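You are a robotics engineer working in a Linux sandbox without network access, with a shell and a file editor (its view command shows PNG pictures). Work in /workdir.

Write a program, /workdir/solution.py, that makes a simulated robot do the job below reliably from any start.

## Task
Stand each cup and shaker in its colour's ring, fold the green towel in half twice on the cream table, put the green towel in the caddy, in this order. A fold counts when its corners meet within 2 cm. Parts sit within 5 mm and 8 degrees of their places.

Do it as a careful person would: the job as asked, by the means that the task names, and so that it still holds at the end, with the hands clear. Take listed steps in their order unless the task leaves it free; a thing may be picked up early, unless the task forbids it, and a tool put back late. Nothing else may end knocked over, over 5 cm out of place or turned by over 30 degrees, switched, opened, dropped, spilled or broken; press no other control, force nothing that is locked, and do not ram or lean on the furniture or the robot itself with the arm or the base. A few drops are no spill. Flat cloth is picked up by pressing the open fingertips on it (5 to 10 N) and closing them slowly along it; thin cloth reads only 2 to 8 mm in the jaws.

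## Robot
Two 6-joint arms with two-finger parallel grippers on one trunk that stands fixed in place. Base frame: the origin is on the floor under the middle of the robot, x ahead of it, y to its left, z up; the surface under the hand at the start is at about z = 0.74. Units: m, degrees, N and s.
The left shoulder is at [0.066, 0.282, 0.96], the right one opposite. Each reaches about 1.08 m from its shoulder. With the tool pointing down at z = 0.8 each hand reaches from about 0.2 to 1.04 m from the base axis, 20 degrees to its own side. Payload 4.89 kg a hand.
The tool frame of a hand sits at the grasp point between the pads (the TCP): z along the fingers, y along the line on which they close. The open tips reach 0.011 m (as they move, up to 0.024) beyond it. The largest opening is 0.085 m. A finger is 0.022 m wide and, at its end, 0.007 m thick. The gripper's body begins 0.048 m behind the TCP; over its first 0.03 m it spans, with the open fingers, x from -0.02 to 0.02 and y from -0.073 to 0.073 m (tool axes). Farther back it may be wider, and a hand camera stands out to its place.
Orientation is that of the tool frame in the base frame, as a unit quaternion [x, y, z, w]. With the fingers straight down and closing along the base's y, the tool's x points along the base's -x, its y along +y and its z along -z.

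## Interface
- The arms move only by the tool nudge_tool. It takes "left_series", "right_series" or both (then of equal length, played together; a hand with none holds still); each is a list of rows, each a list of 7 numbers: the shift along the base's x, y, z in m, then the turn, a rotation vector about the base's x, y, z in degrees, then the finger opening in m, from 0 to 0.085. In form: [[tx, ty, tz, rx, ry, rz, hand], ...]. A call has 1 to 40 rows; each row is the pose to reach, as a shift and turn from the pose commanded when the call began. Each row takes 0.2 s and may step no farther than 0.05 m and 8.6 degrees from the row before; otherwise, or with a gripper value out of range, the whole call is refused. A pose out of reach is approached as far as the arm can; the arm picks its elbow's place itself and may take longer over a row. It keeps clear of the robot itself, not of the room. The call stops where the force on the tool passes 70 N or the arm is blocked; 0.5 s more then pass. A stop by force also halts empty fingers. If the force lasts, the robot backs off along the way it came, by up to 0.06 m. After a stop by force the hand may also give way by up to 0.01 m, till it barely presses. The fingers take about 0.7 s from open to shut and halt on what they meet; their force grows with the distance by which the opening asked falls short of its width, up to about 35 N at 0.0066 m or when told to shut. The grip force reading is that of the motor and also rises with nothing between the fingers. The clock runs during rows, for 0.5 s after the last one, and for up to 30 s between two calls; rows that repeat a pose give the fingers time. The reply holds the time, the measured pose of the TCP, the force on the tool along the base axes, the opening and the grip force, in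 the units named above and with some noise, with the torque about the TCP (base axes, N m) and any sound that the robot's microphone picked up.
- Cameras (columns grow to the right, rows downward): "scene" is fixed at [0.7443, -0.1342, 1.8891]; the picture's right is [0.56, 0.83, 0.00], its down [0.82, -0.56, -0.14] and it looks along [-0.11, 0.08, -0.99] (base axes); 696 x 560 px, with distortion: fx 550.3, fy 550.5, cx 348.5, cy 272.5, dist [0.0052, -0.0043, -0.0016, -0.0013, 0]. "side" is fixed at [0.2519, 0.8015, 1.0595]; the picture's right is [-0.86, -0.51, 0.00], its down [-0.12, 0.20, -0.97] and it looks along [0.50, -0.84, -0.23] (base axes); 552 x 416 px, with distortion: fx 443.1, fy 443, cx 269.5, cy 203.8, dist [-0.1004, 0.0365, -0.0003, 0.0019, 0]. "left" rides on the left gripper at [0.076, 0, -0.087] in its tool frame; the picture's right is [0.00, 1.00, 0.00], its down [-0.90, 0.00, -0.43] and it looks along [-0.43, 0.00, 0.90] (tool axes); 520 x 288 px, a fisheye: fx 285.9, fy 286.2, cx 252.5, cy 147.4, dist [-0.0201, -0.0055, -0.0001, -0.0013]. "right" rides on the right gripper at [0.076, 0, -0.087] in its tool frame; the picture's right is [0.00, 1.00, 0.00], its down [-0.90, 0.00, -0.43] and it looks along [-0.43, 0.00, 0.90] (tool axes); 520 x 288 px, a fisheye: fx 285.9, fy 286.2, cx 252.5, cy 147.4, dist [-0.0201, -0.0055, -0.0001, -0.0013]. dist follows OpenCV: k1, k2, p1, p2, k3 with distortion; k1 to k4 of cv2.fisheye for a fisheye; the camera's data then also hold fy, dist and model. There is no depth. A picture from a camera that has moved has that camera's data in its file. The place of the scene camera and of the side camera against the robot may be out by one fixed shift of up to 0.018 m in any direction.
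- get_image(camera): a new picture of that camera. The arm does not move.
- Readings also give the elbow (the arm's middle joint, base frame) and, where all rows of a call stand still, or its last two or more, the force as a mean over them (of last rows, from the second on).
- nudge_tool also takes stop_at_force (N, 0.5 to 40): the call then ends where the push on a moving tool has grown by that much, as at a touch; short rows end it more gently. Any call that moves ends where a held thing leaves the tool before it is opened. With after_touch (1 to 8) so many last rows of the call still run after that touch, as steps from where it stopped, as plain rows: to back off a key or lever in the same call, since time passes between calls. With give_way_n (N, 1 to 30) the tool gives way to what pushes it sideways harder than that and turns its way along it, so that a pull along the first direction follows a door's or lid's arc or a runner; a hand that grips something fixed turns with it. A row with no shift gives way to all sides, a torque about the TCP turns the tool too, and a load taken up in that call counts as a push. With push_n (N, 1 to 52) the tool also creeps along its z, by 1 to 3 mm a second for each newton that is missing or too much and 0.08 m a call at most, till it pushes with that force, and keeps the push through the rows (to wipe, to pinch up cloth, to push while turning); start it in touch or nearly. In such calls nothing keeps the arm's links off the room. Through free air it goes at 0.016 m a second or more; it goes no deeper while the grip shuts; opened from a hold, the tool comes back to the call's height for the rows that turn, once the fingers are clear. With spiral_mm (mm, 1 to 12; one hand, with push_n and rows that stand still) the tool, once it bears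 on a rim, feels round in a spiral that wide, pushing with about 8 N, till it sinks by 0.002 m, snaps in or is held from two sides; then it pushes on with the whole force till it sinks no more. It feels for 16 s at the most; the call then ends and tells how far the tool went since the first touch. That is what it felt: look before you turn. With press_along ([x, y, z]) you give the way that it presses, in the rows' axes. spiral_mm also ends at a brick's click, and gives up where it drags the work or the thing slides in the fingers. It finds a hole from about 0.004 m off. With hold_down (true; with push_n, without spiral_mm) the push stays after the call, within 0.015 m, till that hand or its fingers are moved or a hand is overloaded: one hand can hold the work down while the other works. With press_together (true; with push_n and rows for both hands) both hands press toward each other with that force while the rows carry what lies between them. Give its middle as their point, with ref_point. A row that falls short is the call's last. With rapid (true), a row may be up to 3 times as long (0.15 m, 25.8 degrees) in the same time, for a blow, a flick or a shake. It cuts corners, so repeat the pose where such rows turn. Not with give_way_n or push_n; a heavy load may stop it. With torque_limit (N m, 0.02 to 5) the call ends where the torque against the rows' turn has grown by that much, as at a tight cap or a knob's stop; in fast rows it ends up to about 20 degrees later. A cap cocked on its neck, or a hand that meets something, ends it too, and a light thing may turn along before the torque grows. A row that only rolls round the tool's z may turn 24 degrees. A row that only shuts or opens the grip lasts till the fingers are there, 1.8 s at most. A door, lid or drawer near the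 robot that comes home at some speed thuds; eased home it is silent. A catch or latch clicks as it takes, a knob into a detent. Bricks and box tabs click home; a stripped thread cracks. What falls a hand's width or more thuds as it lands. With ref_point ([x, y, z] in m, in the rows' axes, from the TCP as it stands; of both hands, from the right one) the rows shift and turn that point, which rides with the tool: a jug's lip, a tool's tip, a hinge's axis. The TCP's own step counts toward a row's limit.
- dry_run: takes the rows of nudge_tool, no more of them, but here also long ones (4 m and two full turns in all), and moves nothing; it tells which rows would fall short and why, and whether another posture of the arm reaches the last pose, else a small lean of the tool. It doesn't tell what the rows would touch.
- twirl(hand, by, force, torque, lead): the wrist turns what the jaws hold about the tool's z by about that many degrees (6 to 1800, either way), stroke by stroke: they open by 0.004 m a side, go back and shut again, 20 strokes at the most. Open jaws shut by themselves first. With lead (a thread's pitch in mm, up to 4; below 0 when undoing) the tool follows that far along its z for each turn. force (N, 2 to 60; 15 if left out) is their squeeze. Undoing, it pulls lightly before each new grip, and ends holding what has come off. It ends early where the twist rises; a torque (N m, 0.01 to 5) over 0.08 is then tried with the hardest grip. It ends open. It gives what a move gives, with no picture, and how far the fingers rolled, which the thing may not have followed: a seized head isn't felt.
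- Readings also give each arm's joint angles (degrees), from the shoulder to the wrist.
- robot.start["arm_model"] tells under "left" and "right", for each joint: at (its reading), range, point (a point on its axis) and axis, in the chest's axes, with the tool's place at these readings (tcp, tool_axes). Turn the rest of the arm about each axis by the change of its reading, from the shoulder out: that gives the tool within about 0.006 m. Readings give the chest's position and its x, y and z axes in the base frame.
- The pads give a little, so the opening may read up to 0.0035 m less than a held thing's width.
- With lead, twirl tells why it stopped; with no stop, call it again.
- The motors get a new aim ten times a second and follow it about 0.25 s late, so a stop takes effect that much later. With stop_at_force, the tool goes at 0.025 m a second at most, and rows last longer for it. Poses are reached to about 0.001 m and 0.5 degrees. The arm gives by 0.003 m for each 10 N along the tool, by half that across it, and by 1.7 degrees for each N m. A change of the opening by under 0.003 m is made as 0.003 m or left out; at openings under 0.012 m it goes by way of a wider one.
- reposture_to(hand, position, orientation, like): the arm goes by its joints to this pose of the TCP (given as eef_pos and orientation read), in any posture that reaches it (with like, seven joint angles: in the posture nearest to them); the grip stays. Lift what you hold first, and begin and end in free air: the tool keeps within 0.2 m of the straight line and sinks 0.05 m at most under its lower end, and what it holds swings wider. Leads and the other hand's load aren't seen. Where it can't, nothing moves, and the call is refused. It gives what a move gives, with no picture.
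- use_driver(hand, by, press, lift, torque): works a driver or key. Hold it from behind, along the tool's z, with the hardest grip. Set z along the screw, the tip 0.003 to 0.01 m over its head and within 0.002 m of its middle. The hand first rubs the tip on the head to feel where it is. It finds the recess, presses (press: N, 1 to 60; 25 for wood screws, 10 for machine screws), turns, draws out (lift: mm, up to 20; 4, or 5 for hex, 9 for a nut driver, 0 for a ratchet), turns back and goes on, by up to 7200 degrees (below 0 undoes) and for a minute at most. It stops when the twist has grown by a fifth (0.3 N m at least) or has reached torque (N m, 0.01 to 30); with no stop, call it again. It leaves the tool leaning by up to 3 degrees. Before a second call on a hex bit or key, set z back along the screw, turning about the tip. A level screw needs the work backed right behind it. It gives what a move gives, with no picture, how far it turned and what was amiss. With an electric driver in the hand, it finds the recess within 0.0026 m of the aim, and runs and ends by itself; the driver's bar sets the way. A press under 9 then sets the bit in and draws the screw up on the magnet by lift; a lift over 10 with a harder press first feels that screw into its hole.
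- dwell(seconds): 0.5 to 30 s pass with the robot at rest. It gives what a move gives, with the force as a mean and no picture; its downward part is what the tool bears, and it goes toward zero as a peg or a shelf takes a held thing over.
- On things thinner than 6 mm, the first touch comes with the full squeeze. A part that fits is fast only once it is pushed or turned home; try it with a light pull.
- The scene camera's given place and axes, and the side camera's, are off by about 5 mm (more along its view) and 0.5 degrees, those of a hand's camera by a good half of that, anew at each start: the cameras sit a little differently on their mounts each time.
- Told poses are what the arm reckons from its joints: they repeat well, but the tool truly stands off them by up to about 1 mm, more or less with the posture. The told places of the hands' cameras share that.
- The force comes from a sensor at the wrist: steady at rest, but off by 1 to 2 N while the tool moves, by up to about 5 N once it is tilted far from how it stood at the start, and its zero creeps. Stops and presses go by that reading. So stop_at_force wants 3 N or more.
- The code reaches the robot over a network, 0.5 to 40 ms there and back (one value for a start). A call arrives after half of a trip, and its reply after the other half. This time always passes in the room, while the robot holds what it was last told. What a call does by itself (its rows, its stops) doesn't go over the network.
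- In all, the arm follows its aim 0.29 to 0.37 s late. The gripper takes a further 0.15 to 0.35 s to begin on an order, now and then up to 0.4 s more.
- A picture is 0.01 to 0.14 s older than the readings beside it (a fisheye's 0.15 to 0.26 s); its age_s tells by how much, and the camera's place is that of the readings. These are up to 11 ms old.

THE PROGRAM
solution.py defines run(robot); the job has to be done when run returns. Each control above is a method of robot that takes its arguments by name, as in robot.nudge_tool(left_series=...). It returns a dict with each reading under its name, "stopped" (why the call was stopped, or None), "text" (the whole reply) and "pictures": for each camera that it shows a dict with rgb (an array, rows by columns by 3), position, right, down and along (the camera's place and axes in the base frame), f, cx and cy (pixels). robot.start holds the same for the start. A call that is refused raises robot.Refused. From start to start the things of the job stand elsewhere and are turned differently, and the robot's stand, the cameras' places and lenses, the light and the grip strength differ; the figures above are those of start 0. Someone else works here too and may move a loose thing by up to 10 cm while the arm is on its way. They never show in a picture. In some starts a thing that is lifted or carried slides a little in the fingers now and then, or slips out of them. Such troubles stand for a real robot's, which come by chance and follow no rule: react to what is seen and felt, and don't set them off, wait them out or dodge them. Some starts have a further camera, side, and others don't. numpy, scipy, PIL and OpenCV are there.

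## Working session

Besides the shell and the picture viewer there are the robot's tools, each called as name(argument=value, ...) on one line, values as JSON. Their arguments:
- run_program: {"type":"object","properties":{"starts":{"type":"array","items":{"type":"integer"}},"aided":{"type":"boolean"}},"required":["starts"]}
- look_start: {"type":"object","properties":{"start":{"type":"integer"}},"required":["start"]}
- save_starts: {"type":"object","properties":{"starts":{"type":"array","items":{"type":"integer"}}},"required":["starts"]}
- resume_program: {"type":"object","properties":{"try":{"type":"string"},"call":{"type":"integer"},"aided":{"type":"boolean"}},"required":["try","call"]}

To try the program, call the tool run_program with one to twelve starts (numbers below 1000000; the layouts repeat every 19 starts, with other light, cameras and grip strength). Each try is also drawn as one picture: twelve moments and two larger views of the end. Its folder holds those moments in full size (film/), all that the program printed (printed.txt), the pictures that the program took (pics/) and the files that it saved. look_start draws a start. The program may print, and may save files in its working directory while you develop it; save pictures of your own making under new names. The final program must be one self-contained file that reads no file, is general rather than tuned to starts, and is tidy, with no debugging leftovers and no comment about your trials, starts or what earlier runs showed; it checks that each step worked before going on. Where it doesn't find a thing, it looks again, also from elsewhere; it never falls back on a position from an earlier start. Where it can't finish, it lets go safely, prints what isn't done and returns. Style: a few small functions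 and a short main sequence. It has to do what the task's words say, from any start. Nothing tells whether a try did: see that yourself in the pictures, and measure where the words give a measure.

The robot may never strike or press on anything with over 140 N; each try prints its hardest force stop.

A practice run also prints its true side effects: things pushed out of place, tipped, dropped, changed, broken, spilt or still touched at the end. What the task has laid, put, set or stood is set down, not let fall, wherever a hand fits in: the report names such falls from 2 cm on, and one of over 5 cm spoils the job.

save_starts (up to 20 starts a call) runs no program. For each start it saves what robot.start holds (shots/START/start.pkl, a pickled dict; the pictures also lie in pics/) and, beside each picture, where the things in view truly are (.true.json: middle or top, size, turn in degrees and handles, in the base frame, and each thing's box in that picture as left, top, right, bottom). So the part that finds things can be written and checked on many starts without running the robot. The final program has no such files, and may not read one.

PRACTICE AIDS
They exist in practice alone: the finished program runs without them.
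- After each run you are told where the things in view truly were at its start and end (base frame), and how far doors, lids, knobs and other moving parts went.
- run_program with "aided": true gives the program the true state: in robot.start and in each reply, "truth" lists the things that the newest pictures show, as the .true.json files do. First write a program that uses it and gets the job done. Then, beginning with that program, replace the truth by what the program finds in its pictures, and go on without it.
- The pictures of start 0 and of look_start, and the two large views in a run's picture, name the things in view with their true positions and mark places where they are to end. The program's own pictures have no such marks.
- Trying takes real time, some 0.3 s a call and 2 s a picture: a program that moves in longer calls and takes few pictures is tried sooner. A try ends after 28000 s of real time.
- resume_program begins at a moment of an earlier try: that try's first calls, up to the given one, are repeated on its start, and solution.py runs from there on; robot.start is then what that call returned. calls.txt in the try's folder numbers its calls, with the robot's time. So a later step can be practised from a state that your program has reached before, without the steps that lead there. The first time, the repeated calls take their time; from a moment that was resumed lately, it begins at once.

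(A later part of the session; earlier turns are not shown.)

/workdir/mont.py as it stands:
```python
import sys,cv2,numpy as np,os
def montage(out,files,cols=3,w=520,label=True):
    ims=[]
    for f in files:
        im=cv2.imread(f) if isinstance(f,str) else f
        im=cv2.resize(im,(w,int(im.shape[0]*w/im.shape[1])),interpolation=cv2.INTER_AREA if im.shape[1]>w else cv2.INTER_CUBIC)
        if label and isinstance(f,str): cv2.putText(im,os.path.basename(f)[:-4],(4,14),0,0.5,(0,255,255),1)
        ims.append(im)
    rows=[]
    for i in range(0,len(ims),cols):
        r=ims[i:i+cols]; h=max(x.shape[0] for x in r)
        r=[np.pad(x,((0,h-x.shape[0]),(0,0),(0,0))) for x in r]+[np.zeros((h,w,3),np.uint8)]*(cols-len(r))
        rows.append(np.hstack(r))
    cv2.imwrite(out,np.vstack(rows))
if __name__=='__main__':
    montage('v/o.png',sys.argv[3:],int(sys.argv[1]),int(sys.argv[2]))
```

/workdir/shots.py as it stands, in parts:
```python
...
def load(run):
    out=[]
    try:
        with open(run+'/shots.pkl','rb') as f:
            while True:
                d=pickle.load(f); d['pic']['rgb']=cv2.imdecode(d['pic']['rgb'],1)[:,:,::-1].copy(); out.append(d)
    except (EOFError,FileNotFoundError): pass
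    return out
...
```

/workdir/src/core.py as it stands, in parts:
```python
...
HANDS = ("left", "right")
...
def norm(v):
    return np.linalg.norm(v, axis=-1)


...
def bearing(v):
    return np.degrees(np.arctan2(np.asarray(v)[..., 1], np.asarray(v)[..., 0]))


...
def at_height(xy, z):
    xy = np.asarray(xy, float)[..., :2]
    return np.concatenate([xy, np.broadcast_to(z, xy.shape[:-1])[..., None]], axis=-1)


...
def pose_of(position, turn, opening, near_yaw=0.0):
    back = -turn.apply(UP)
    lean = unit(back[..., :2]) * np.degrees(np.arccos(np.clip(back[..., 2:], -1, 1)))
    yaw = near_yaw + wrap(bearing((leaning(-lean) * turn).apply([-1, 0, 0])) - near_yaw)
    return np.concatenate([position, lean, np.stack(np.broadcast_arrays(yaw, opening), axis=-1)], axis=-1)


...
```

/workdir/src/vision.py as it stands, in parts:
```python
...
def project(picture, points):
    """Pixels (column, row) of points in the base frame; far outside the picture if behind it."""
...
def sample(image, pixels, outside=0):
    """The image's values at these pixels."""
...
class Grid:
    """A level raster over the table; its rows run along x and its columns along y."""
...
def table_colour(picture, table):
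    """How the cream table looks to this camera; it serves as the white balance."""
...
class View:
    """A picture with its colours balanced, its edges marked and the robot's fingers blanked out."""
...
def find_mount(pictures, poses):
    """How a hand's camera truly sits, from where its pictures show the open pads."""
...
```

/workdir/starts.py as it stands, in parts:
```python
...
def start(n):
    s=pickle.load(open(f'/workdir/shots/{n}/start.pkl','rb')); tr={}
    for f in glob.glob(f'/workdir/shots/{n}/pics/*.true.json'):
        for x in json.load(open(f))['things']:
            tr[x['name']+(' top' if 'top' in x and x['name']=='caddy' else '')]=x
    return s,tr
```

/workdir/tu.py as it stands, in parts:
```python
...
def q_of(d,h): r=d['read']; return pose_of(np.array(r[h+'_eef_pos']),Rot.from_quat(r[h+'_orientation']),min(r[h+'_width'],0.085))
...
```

```bash
cd /workdir; cat t_table.py t_ring.py t_find.py tu.py lib.py shots.py starts.py
```

```text
import numpy as np,cv2
from lib import load_src
from starts import start
globals().update({k:v for k,v in load_src('core','vision').items() if k!='__name__'})
TABLE_HALF=np.array([0.4,0.6])
def find_table(picture):
    grid = Grid((0.65, 0.0), (0.7, 1.0), 0.004)
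    shade = np.log(picture["rgb"].astype(np.float32).mean(axis=2) + 10)
    top = grid.view(picture, shade, TABLE_Z, np.nan)
    centre = []
    for axis, half in enumerate(TABLE_HALF):
        lines = np.moveaxis(top, axis, 0)
        rise = np.nan_to_num(np.clip(lines[2:] - lines[:-2], -0.2, 0.2)).sum(axis=1)
        span = round(2 * half / grid.cell)
        sc=rise[:-span] - rise[span:]
        k=np.argmax(sc); s2=sc.copy(); s2[max(k-5,0):k+6]=0
        centre.append(grid.origin[axis] + (k + 1) * grid.cell + half); Q.append(s2.max()/sc.max())
    return np.array(centre)
for n in range(39):
    s,t=start(n); Q=[]
    print(n,np.round(1000*(find_table(s['pictures']['scene'])-t['cream table']['top'][:2])),np.round(Q,2),end=' | ')
import numpy as np,cv2,pickle,glob,time
from lib import load_src
from shots import load
from mont import montage
globals().update({k:v for k,v in load_src('core','vision').items() if k!='__name__'})
np.set_printoptions(precision=2,suppress=True,linewidth=200)
def q_of(d,h): r=d['read']; return pose_of(np.array(r[h+'_eef_pos']),Rot.from_quat(r[h+'_orientation']),min(r[h+'_width'],0.085))
import sys; ZS=float(sys.argv[1]) if __name__=='__main__' else 0
if __name__=='__main__':
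  ims=[];E={}
  for run in sorted(glob.glob('runs/011*')):
    D=load(run); tr={x['name']+str('top' in x):x for d in D[:9] for x in d['truth']}; T=np.array(tr['cream tableTrue']['top'][:2]); C=T+(0.065,-0.39)
    R=[d for d in D if d['tag']=='survey' and d['cam']=='right']
    w=table_colour(R[0]['pic'],T); V=[View(d['pic'],w,[q_of(d,'right')]) for d in R]
    circ=heading(np.arange(0,361,10.))
    def outl(x,v,radii=None):
        c=np.array([(a,b*(1+x[11])) for a in (0.1398+x[10],0.0757-x[10]) for b in (0.105,0.035,-0.035,-0.105)])
        if radii is None: r=np.repeat([0.0343+x[12],0.0224+x[13],0.029+x[14],0.0175+x[15]],4); c=np.vstack([c,c])
        else: r=np.repeat(radii,4)
        P=at_height(C+x[6:8]+turned(c[:,None]+r[:,None,None]*circ,x[8]),0.77+x[9])
        px=project(remounted(v.picture,x[:6]),P); return px,np.ones(px.shape[:2],bool)
    t0=time.time(); sp=[0.003]*3+[0.005]*3+[0.004,0.004,1,ZS,1e-4,1e-4]+[0.0003]*4
    x0,q0=align(lambda x,v:outl(x,v,[0.032,0.02]),V,sp,(12,8,5,4),lambda v,p,n:sample(v.likeness('paint'),p))
    print(run[-2:],x0[:3]*1e3,np.degrees(x0[3:6]),'xy',x0[6:8]*1e3,'yaw %.2f'%x0[8],round(q0,2))
    x,qual=align(lambda x,v:outl(x+x0,v),V,sp,(2,2,2)); x=x+x0
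    print('  ',x[:3]*1e3,np.degrees(x[3:6]),'xy',x[6:8]*1e3,'yaw %.2f'%x[8],'z,row,scale,rr',x[9:]*1e3,round(qual,2))
    E[run]=x[:6]
    if len(ims)<4:
      for v in V:
        im=cv2.resize(v.picture['rgb'][:,:,::-1]*(0.6+0.4*v.clear[...,None]),None,fx=1.5,fy=1.5).astype(np.uint8)
        for p in outl(x,v)[0].reshape(-1,2): cv2.circle(im,tuple(np.round((p+.5)*1.5-.5).astype(int).tolist()),0,(0,255,0),-1)
        ims.append(im)
  montage('v/o.png',ims,2,780); pickle.dump(E,open('calib011.pkl','wb'))
from tu import *
ims=[]
for run in sorted(glob.glob('runs/'+sys.argv[1])):
    D=load(run); tr=truth(D[:8]); T=np.array(tr['cream table']['top'][:2])
    L=[d for d in D if d['tag']=='survey' and d['cam']=='left'][:3]; w=table_colour(L[0]['pic'],T)
    got=[]; t0=time.time(); out=[]; G=Grid(T,TABLE_HALF,0.005)
    m=find_mount([d['pic'] for d in L],[q_of(d,'left') for d in L]); V=[View(mounted(d['pic'],q_of(d,'left'),m),w,[q_of(d,'left')]) for d in L]
    for p in PIECES:
        f,sc=find_piece(p,V,G,got); x=tr[NAMES[p.name]]
        if f is None: out.append(p.colour+' NONE'); continue
        got.append(f); e=norm(f.centre-x['centre'])*1e3
        out.append('%s %.2f e%.0f t%.0f/%d%s'%(p.colour[:3],sc,e,f.tilt,x['tilt'],'!!' if e>6 or abs(f.tilt-x['tilt'])>6 else ''))
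    print(run[-2:],m[0]*1e3,' | '.join(out),'%.0fs'%(time.time()-t0))
    ims.append(draw(V[0],got,1.5))
montage('v/o.png',ims,2,780)
import numpy as np,cv2,pickle,glob,time,sys
from lib import load_src
from shots import load
from mont import montage
import os
globals().update({k:v for k,v in load_src(*os.environ.get('SRC','core vision pieces').split()).items() if k!='__name__'})
np.set_printoptions(precision=1,suppress=True,linewidth=220)
NAMES = {'red cup': 'red picnic cup', 'yellow cup': 'yellow picnic cup', 'blue cup': 'blue picnic cup', 'orange cup': 'orange picnic cup',
         'white shaker': 'salt shaker', 'black shaker': 'pepper shaker', 'green shaker': 'herb shaker', 'purple shaker': 'spice shaker'}
def q_of(d,h): r=d['read']; return pose_of(np.array(r[h+'_eef_pos']),Rot.from_quat(r[h+'_orientation']),min(r[h+'_width'],0.085))
def truth(D): return {x['name']+(' top' if 'top' in x and x['name']=='caddy' else ''):x for d in D for x in d['truth'] or []}
def draw(v,pieces,k=1.5):
    im=cv2.resize(v.picture['rgb'][:,:,::-1],None,fx=k,fy=k)
    for p in pieces:
        if p is None: continue
        c,s=p.outlines(v)
        for x in c[s]: cv2.circle(im,tuple(np.round((x+.5)*k-.5).astype(int).tolist()),0,(255,0,255),-1)
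    return im
import sys,os
def load_src(*names):
    g={'__name__':'sol'}
    for n in names: exec(compile(open(f'/workdir/src/{n}.py').read(),f'/workdir/src/{n}.py','exec'),g)
    return g
import pickle,sys,cv2,glob,numpy as np
from mont import montage
def load(run):
    out=[]
    try:
        with open(run+'/shots.pkl','rb') as f:
            while True:
                d=pickle.load(f); d['pic']['rgb']=cv2.imdecode(d['pic']['rgb'],1)[:,:,::-1].copy(); out.append(d)
    except (EOFError,FileNotFoundError): pass
    return out
def bgr(d,extra=''):
    im=d['pic']['rgb'][:,:,::-1].copy()
    cv2.putText(im,f"{extra}#{d['n']} {d['tag']}",(4,22),0,0.7,(0,255,255),2); return im
if __name__=='__main__':
    cols,w=int(sys.argv[1]),int(sys.argv[2]); cond=sys.argv[3]
    ims=[]
    for r in sys.argv[4:]:
        for run in sorted(glob.glob('runs/'+r)):
            for d in load(run):
                if eval(cond,dict(n=d['n'],cam=d['cam'],tag=d['tag'])): ims.append(bgr(d,run.split('start')[1]))
    montage('v/o.png',ims,cols,w); print(len(ims))
import pickle,json,glob
def start(n):
    s=pickle.load(open(f'/workdir/shots/{n}/start.pkl','rb')); tr={}
    for f in glob.glob(f'/workdir/shots/{n}/pics/*.true.json'):
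        for x in json.load(open(f))['things']:
            tr[x['name']+(' top' if 'top' in x and x['name']=='caddy' else '')]=x
    return s,tr
```

```bash
cd /workdir; cat src/exp3.py; ls runs runs/011_start19; ls claim; ls v | head -50
```

```text
import os
START = int(os.getcwd().split('start')[-1].split('_')[0]) if 'start' in os.getcwd() else 0
V = {0: (0.04, 0.001, 1), 1: (0.04, 0.001, 4), 2: (0.06, 0.001, 1), 3: (0.06, 0.001, 4), 4: (0.05, 0.001, 2), 5: (0.04, 0.003, 1), 6: (0.05, 0.002, 2), 7: (0.03, 0.001, 2)}[START % 8]

def corners(rig, cam='scene'):
    rig.picture(cam)
    return np.array(rig.robot.truth['green towel']['own_corners'])

def park(h): return pose((0.36, SIDE[h] * 0.36), 1.05, 0, 0.04)

def pinch(rig, spots, layers=1):
    w, press, n = V
    todo = dict(spots)
    for k in range(3):
        def at(h, dz, w): return pose(spots[h][0], TABLE_Z + 0.0013 * layers + tip_reach(w) + dz, spots[h][1], w)
        rig.move({h: [at(h, 0.07, w)] * (k == 0) + [at(h, 0.008, w)] for h in todo})
        rig.move({h: [at(h, -press, w)] for h in todo}, step=0.005)
        rig.move({h: [at(h, -press, v) for v in np.linspace(w, 0, n + 1)[1:]] for h in todo})
        rig.move({h: [at(h, 0.015, 0)] for h in todo}, step=0.02)
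        log('WIDTH', TAG[0], V, 'try', k, [rig.width(h) for h in todo])
        todo = [h for h in todo if rig.width(h) < 0.0005]
        if not todo: return
        w += 0.012; press += 0.001
    raise Failed('pinch')

def pair(c, beta, half, z, yaws=None):
    yaws = yaws or (beta - 180, beta)
    return {h: pose(np.array(c) + SIDE[h] * half * heading(beta), z, yaws[i], 0) for i, h in enumerate(HANDS)}
def path(*ps): return {h: [p[h] for p in ps] for h in HANDS}

def overview(rig, c):
    rig.move({h: [shifted(rig.at[h], dz=0.08), pose((c[0], c[1] + SIDE[h] * 0.16), 1.05, -90 * SIDE[h], lean=(0, -SIDE[h] * 0))] for h in HANDS}, hold=1)
    rig.picture('left'); rig.picture('side'); return corners(rig, 'right')

def drape(rig, a, b, length, centre, beta, layers):
    if (a - b)[1] < 0: a, b = b, a
    u = unit(a - b); b0 = bearing(u); half = norm(a - b) / 2 - 0.02; m = (a + b) / 2
    pinch(rig, {'left': (m + half * u, b0 - 180), 'right': (m - half * u, b0)}, layers)
    corners(rig, 'right')
    d = heading(beta + 90); top = TABLE_Z + 0.024 + length / 2 + 0.01
    rig.move(path(pair(m, b0, half, top), pair(centre - d * length * 0.3, beta, half, top)), step=0.035, hold=1)
    corners(rig, 'side')
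    rig.move(path(pair(centre + d * (length * 0.25 - 0.03), beta, half, 0.80), pair(centre + d * length * 0.25, beta, half, 0.773)), step=0.03)
    corners(rig, 'side')
    rig.grip(HANDS, 0.025)

def run(robot):
    try: run2(robot)
    except Failed as e: log('FAILED', e)

def run2(robot):
    rig = Rig(Spy(robot)); tr = rig.robot.truth
    T = np.array(tr['cream table']['top'])[:2]
    tag('T heap')
    c = overview(rig, np.array(tr['green towel']['centre'])); m = np.array(tr['green towel']['centre'])
    u = unit((m - c[3])[:2])
    rig.go('right', park('right'))
    pinch(rig, {'left': (c[3, :2] + 0.025 * u, wrap(bearing(u) + 45, 180) - 45)})
    x0 = T[0] - 0.2; yc = T[1] + 0.04
    tag('T hang')
    q = rig.at['left']
    rig.go('left', pose(q, 1.0, q[5], 0), pose((x0, yc - 0.15), 1.37, -90, 0), hold=1)
    corners(rig, 'side')
    rig.go('left', pose((x0, yc - 0.10), 1.30, -90, 0), pose((x0, yc + 0.12), 1.08, -90, 0), pose((x0, yc + 0.27), 0.98, -90, 0), step=0.04)
    tag('T tail')
    rig.go('right', pose((x0, yc - 0.12), 0.98, 90), hold=1)
    c = corners(rig, 'right')
    u = unit((c[3] - c[1])[:2])
    pinch(rig, {'right': (c[1, :2] + 0.02 * u, bearing(u))})
    tag('T diagonal')
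    def both(x, z, half=0.262, yaw=None): return pair((x, yc), 90, half, z, yaw)
    rig.move(path(both(x0, 1.0, 0.23), both(T[0] + 0.05, 1.08)), hold=1)
    corners(rig, 'side')
    rig.move(path(both(T[0] + 0.0, 1.02), both(T[0] - 0.18, 0.84), both(T[0] - 0.28, 0.775)), step=0.04)
    rig.grip(['right'], 0.04)
    rig.go('right', shifted(rig.at['right'], dz=0.1), pose((T[0] - 0.1, yc - 0.08), 1.03, 90), hold=1)
    tag('T ears')
    c = corners(rig, 'right')
    e1, e2 = unit((c[3] - c[0])[:2]), unit((c[1] - c[0])[:2]); u = unit(e1 + e2)
    pinch(rig, {'right': (c[0, :2] + 0.025 * u, bearing(u) % 360 - 45 * 0 if bearing(u) % 360 < 170 else bearing(u) % 360 - 180)})
    tag('T spread')
    turn = bearing(e1) % 360 - 90
    yaws = (-90 - turn, rig.at['right'][5] - turn)
    rig.move({h: [shifted(rig.at[h], dz=0.2)] for h in HANDS})
    rig.move(path(both(T[0] - 0.1, 1.1, 0.135, yaws), both(T[0] + 0.08, 1.27, 0.14, yaws)), hold=1)
    corners(rig, 'side')
    rig.move(path(both(T[0] + 0.08, 1.22, 0.14, yaws), both(T[0] - 0.24, 0.84, 0.14, yaws), both(T[0] - 0.33, 0.772, 0.14, yaws)), step=0.04)
    rig.grip(HANDS, 0.04)
    tag('T flat')
    c = overview(rig, (T[0] - 0.1, yc))[:, :2]
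    if tr['green towel']['lies_open'] < 0.9: return
    tag('T fold1')
    drape(rig, (c[0] + c[1]) / 2, (c[2] + c[3]) / 2, 0.48, np.array([T[0] - 0.12, yc]), 135, 1)
    c = overview(rig, (T[0] - 0.12, yc))[:, :2]
    log('FOLD1', c[0] - c[1], c[3] - c[2])
    tag('T fold2')
    mid = c.mean(0); back = across(unit(c[0] + c[1] - c[2] - c[3])); back *= np.sign(back @ heading(225))
    drape(rig, mid, mid + 0.235 * back, 0.32, np.array([T[0] - 0.12, yc]), 90, 2)
    c = overview(rig, (T[0] - 0.12, yc))[:, :2]
    log('FOLD2', c - c.mean(0))
runs:
002_start1
003_start0
003_start10
003_start13
003_start3
003_start5
003_start7
004_start1
004_start4
004_start8
005_start1
005_start4
005_start8
006_start0
006_start1
006_start2
006_start3
006_start4
006_start5
006_start6
006_start7
007_start1
008_start1
009_start1
011_start19
011_start21
011_start22
011_start25
011_start30
011_start32
011_start34
011_start35

runs/011_start19:
calls.txt
film
film.png
log.txt
pics
printed.txt
shots.pkl
solution.py
0
1
2
m0.png
m1.png
m2.png
m3.png
m4.png
o.png
o2.png
```

```bash
cd /workdir; for r in runs/006*; do echo $r; grep -E "==|left the tool|FAILED|WIDTH" $r/log.txt | cut -c1-110 | awk '{printf "%s; ", $0} END {print ""}' | sed -e 's/WIDTH T //g' -e 's/([0-9., ]*) try//g' -e 's/the held thing.*measured one/SLIP/g' | cut -c1-700; tail -n 2 $r/log.txt | cut -c1-150; done; python3 - <<'E'
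from shots import load
D=load('runs/006_start1'); print([x for x in D[-1]['truth'] if 'own_corners' in x])
E
```

```text
runs/006_start0
== T heap; #9 nudge t=13.3 real=25  stopped in row 1 (left hand): the held thing left the tool; the commanded pose is now; heap  0 [0.0]; heap  1 [0.0013]; == T hang; == T tail; #22 nudge t=35.0 real=103  stopped in row 1 (right hand): the held thing left the tool; the commanded pose is ; tail  0 [0.0015]; == T diagonal; == T ears; ears  0 [0.0015]; == T spread; #34 nudge t=57.1 real=212  stopped in row 9 (left hand): the held thing left the tool; the commanded pose is n; #36 nudge t=59.3 real=225  stopped in row 8 (right hand): the held thing left the tool; the commanded pose is ; == T flat; 
#40 pic side T flat [[0.655, -0.125, 0.741], [0.659, -0.034, 0.742], [0.684, -0.184, 0.742], [0.687, -0.153, 0.761]] 0.17
#41 pic right T flat [[0.655, -0.125, 0.741], [0.659, -0.034, 0.742], [0.684, -0.184, 0.742], [0.687, -0.153, 0.761]] 0.17
runs/006_start1
== T heap; heap  0 [0.0]; heap  1 [0.0024]; == T hang; == T tail; tail  0 [0.0024]; == T diagonal; == T ears; ears  0 [0.0024]; == T spread; == T flat; 
#40 pic side T flat [[0.322, -0.154, 0.755], [0.689, -0.192, 0.741], [0.728, 0.139, 0.741], [0.329, 0.163, 0.743]] 0.88
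#41 pic right T flat [[0.322, -0.154, 0.755], [0.689, -0.192, 0.741], [0.728, 0.139, 0.741], [0.329, 0.163, 0.743]] 0.88
runs/006_start2
== T heap; heap  0 [0.0024]; == T hang; == T tail; 
#15 nudge t=22.6 real=61   | r [0.3884, -0.2207, 0.981] F[0.2, -0.7, 0.5] w0.0852
#16 nudge t=24.1 real=67   | r [0.3884, -0.2207, 0.981] F[0.2, -0.5, 0.2] w0.0604
runs/006_start3
== T heap; heap  0 [0.0027]; == T hang; == T tail; #16 nudge t=26.1 real=81  stopped in row 4 (left hand): the held thing left the tool; the commanded pose is no; tail  0 [0.0032]; == T diagonal; == T ears; ears  0 [0.0035]; == T spread; == T flat; 
#36 pic side T flat [[0.542, -0.286, 0.741], [0.456, -0.238, 0.742], [0.452, -0.251, 0.743], [0.564, -0.173, 0.741]] 0.2
#37 pic right T flat [[0.542, -0.286, 0.741], [0.456, -0.238, 0.742], [0.452, -0.251, 0.743], [0.564, -0.173, 0.741]] 0.2
runs/006_start4
== T heap; heap  0 [0.002]; == T hang; #10 nudge t=21.6 real=47  stopped in row 11 (left hand): the held thing left the tool; the commanded pose is n; == T tail; 
#14 pic right T tail [[0.455, -0.045, 0.749], [0.788, -0.053, 0.746], [0.703, -0.234, 0.741], [0.407, -0.082, 0.741]] 0.33
#15 nudge t=27.6 real=57   | r [0.4351, -0.2249, 0.9825] F[-0.1, -0.5, -0.2] w0.0851
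runs/006_start5
== T heap; heap  0 [0.002]; == T hang; == T tail; tail  0 [0.0024]; == T diagonal; #19 nudge t=34.3 real=108  stopped in row 9 (right hand): the held thing left the tool; the commanded pose is ; == T ears; ears  0 [0.0024]; == T spread; == T flat; 
#36 pic side T flat [[0.372, -0.105, 0.774], [0.405, -0.08, 0.742], [0.319, -0.067, 0.754], [0.311, 0.108, 0.753]] 0.25
#37 pic right T flat [[0.372, -0.105, 0.774], [0.405, -0.08, 0.742], [0.319, -0.067, 0.754], [0.311, 0.108, 0.753]] 0.25
runs/006_start6
== T heap; heap  0 [0.0016]; == T hang; == T tail; tail  0 [0.0]; tail  1 [0.0]; tail  2 [0.0]; FAILED pinch; 
WIDTH T tail (0.05, 0.002, 2) try 2 [0.0]
FAILED pinch
runs/006_start7
== T heap; heap  0 [0.0]; heap  1 [0.002]; == T hang; == T tail; tail  0 [0.0]; tail  1 [0.002]; == T diagonal; == T ears; ears  0 [0.002]; == T spread; == T flat; 
#44 pic side T flat [[0.28, -0.1, 0.755], [0.649, -0.079, 0.742], [0.618, 0.253, 0.746], [0.284, 0.179, 0.755]] 0.85
#45 pic right T flat [[0.28, -0.1, 0.755], [0.649, -0.079, 0.742], [0.618, 0.253, 0.746], [0.284, 0.179, 0.755]] 0.85
[{'name': 'green towel', 'centre': [0.483, -0.003, 0.742], 'corners': [[0.284, -0.146, 0.741], [0.689, -0.192, 0.741], [0.728, 0.139, 0.741], [0.302, 0.171, 0.754]], 'top_z': 0.762, 'own_corners': [[0.322, -0.154, 0.755], [0.689, -0.192, 0.741], [0.728, 0.139, 0.741], [0.329, 0.163, 0.743]], 'lies_open': 0.88}]
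```

```bash
cd /workdir; for r in runs/011*; do echo $r $(grep -c "^grip" $r/log.txt) $(grep -c "left the tool" $r/log.txt); done; python3 shots.py 4 480 "cam in ('right',) and tag in ('T flat','T ears','T tail')" '006_start[0-7]'
```

```text
runs/011_start19 6 1
runs/011_start21 6 2
runs/011_start22 6 0
runs/011_start25 6 0
runs/011_start30 6 0
runs/011_start32 6 0
runs/011_start34 4 3
runs/011_start35 6 0
18
```

View /workdir/v/o.png

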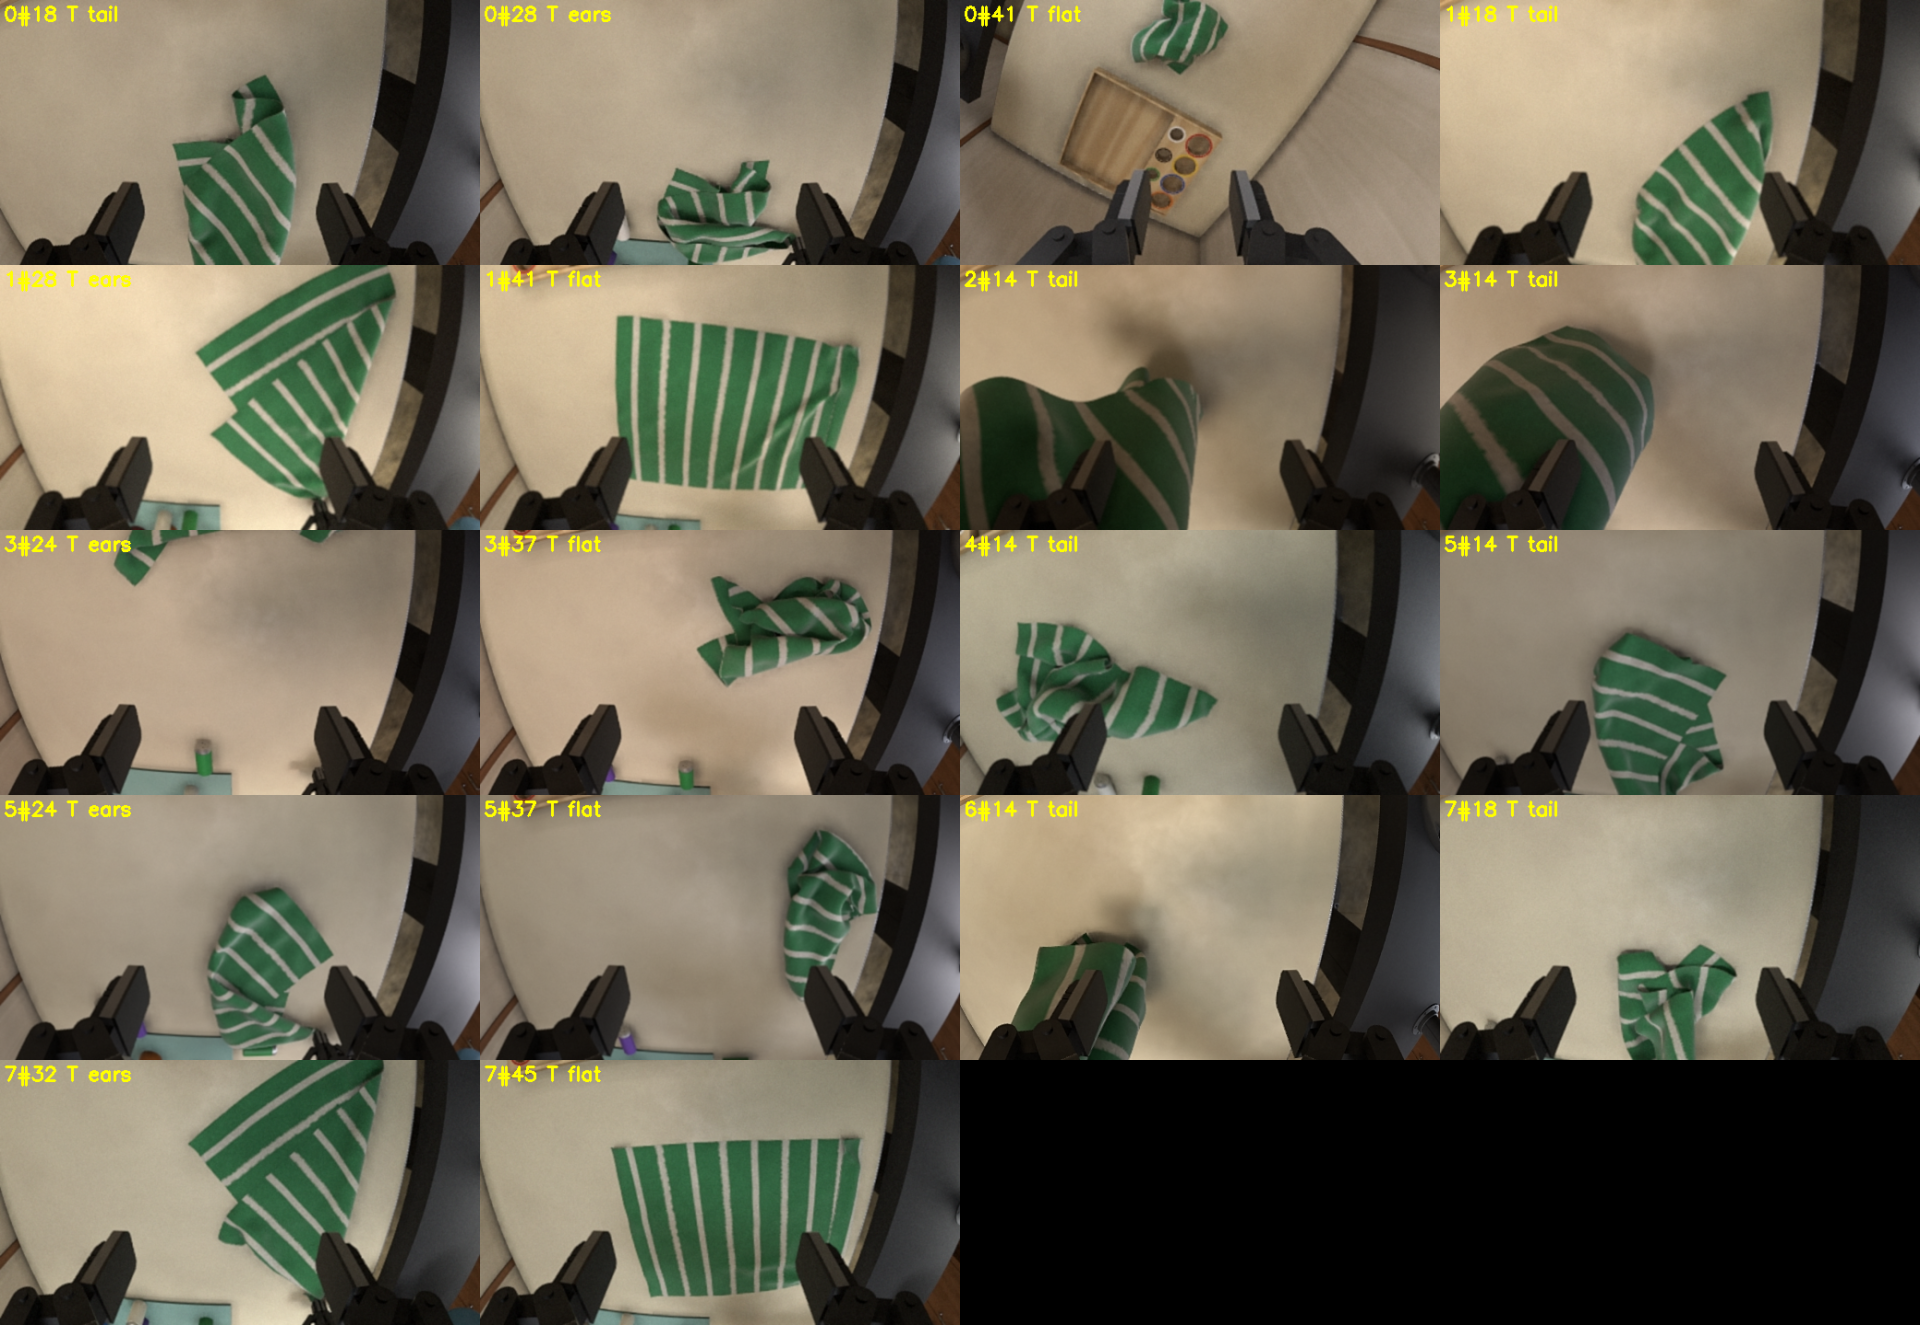

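```bash
cd /workdir; cat > t_start.py <<'E'
from tu import *
from starts import start
for n in range(39):
    s,t=start(n); T=np.array(t['cream table']['top'][:2]); out=[]
    for h in HANDS:
        q=pose_of(np.array(s[h+'_eef_pos']),Rot.from_quat(s[h+'_orientation']),0.085)
        p=s['pictures'][h]; w=table_colour(p,T)
        if n in (19,21,22,25,30,32,34,35):
            m=find_mount([p],[q]); D=load(f'runs/011_start{n}'); L=[d for d in D if d['tag']=='survey' and d['cam']==h][:3]
            m2=find_mount([d['pic'] for d in L],[q_of(d,h) for d in L]); w2=table_colour(L[0]['pic'],T)
            print(n,h,m[0]*1e3,(m[0]-m2[0])*1e3,np.degrees(norm(m[1:]-m2[1:])).round(2),(w-w2)*100)
    p=s['pictures']['scene']; v=View(p,table_colour(p,T))
    c=sample(v.colour,project(p,at_height(Grid(t['cup board']['centre'],(0.15,0.07),0.005).xy,0.748))).reshape(-1,3)
    g=sample(v.colour,project(p,at_height(Grid(t['green towel']['centre'],0.06,0.003).xy,0.76))).reshape(-1,3); g=g[norm(g[:,:2])>0.3]
    c=np.median(c,0); g=np.median(g,0) if len(g) else c*0
    print(f'[{n} board {bearing(c):.0f} {norm(c[:2]):.2f} {c[2]:.1f} towel {bearing(g):.0f} {norm(g[:2]):.2f} {g[2]:.1f}]',end=' ')
E
python3 t_start.py 2>&1 | sed 's/board/b/g;s/towel/t/g'
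```

```text
[0 b -163 0.20 -0.5 t -147 0.65 -0.9] [1 b -169 0.18 -0.4 t -147 0.58 -0.8] [2 b -158 0.19 -0.4 t -141 0.56 -0.9] [3 b -168 0.20 -0.3 t -145 0.58 -0.9] [4 b -170 0.21 -0.3 t -145 0.57 -0.9] [5 b -167 0.20 -0.3 t -146 0.60 -0.9] Traceback (most recent call last):
  File "/workdir/t_start.py", line 13, in <module>
    c=sample(v.colour,project(p,at_height(Grid(t['cup b']['centre'],(0.15,0.07),0.005).xy,0.748))).reshape(-1,3)
                                               ~^^^^^^^^^^^^^
KeyError: 'cup b'
```

```bash
cd /workdir; sed -i "s/^    p=s\['pictures'\]\['scene'\]; v=/    if 'cup board' not in t or 'green towel' not in t: continue\n    p=s['pictures']['scene']; v=/" t_start.py; python3 t_start.py 2>&1 | sed 's/ board/ b/g;s/towel/t/g'
```

```text
[0 b -163 0.20 -0.5 t -147 0.65 -0.9] [1 b -169 0.18 -0.4 t -147 0.58 -0.8] [2 b -158 0.19 -0.4 t -141 0.56 -0.9] [3 b -168 0.20 -0.3 t -145 0.58 -0.9] [4 b -170 0.21 -0.3 t -145 0.57 -0.9] [5 b -167 0.20 -0.3 t -146 0.60 -0.9] [7 b -172 0.21 -0.2 t -147 0.56 -0.8] [8 b -171 0.21 -0.2 t -147 0.59 -0.8] [9 b -168 0.19 -0.5 t -146 0.59 -0.8] [10 b -165 0.20 -0.5 t -145 0.63 -0.9] [11 b -168 0.21 -0.3 t -143 0.58 -0.9] [12 b -170 0.21 -0.4 t -144 0.61 -0.9] [13 b -175 0.20 -0.4 t -147 0.59 -0.8] [14 b -160 0.18 -0.3 t -147 0.57 -0.8] [15 b -163 0.20 -0.4 t -144 0.54 -0.8] [16 b -162 0.20 -0.5 t -144 0.54 -0.9] [17 b -162 0.19 -0.2 t -145 0.62 -0.9] [18 b -161 0.18 -0.4 t -144 0.57 -0.9] 19 left [ 77.2  -2.1 -82.1] [-0.2  0.  -0.3] [0. 0. 0.] [ 1.7 -1.9  5.4]
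19 right [ 75.3  -1.5 -83.5] [ 0.   0.2 -0. ] [0.1 0.  0.1] [-0.5  0.4  0.9]
[19 b -170 0.20 -0.3 t -148 0.61 -0.8] [20 b -156 0.18 -0.6 t -142 0.59 -0.9] 21 left [ 75.1  -1.9 -88.5] [0.4 0.  0.3] [0.  0.2 0.2] [  0.4  -1.6 -13.4]
21 right [ 77.1  -3.  -89.7] [0.  0.1 0.2] [0.  0.1 0.1] [-0.   0.3 -3.9]
[21 b -164 0.19 -0.5 t -143 0.55 -0.9] 22 left [ 74.    0.2 -89.1] [-0.   0.1  0.2] [0.1 0.1 0. ] [ 3.3 -1.4 -1.1]
22 right [ 77.9   1.5 -88. ] [-0.2  0.1  0. ] [0.2 0.2 0.1] [-0.2  0.2  6.8]
[22 b -161 0.20 -0.3 t -142 0.55 -0.9] [23 b -160 0.20 -0.4 t -145 0.59 -0.9] [24 b -167 0.20 -0.3 t -145 0.61 -0.9] 25 left [ 77.9   0.4 -86.7] [-0.1 -0.2 -0. ] [0.1 0.1 0.1] [-0.1  0.1 -1.7]
25 right [ 76.    0.3 -87. ] [ 0.1 -0.   0.2] [0.1 0.1 0.1] [-0.1 -0.5  7.3]
[26 b -161 0.19 -0.2 t -142 0.59 -0.9] [27 b -165 0.19 -0.2 t -147 0.60 -0.9] [28 b -159 0.20 -0.4 t -144 0.64 -0.9] [29 b -162 0.19 -0.4 t -147 0.70 -0.9] 30 left [ 79.4  -1.2 -91.7] [ 0.1 -0.2  0.2] [0.1 0.1 0.1] [ 0.2 -0.7 -0.7]
30 right [ 76.6   1.3 -86.8] [-0.1 -0.2  0.1] [0.1 0.1 0.1] [-0.5  0.9  4. ]
[30 b -169 0.19 -0.4 t -144 0.51 -0.8] [31 b -172 0.21 -0.3 t -144 0.57 -0.8] 32 left [ 76.   -0.1 -88.5] [-0.1 -0.   0.3] [0.1 0.1 0.1] [  0.7  -1.1 -10. ]
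32 right [ 78.2   3.3 -84.6] [-0.1  0.1 -0.1] [0.2 0.2 0. ] [-0.5  1.   0.4]
[32 b -167 0.19 -0.4 t -145 0.59 -0.9] [33 b -163 0.16 -0.4 t -146 0.58 -0.8] 34 left [ 79.3   0.4 -89.7] [0.1 0.  0.4] [0.  0.1 0.1] [ 1.  -1.3  2.8]
34 right [ 79.3  -0.  -87.7] [0.1 0.  0.3] [0.1 0.2 0.1] [-0.5  0.4  5.3]
[34 b -159 0.21 -0.4 t -144 0.55 -0.8] 35 left [ 76.7  -0.8 -87.4] [-0.2  0.1 -0.3] [0.1 0.1 0.1] [ 0.8 -0.8  3.2]
35 right [ 76.9   1.1 -89.6] [-0.1  0.1  0. ] [0.1 0.1 0.1] [-0.5  0.  -7.3]
[35 b -165 0.19 -0.3 t -145 0.52 -0.8] [36 b -167 0.20 -0.2 t -146 0.63 -0.9] [37 b -164 0.20 -0.4 t -143 0.58 -0.9] [38 b -167 0.20 -0.5 t -146 0.61 -0.9] 
```

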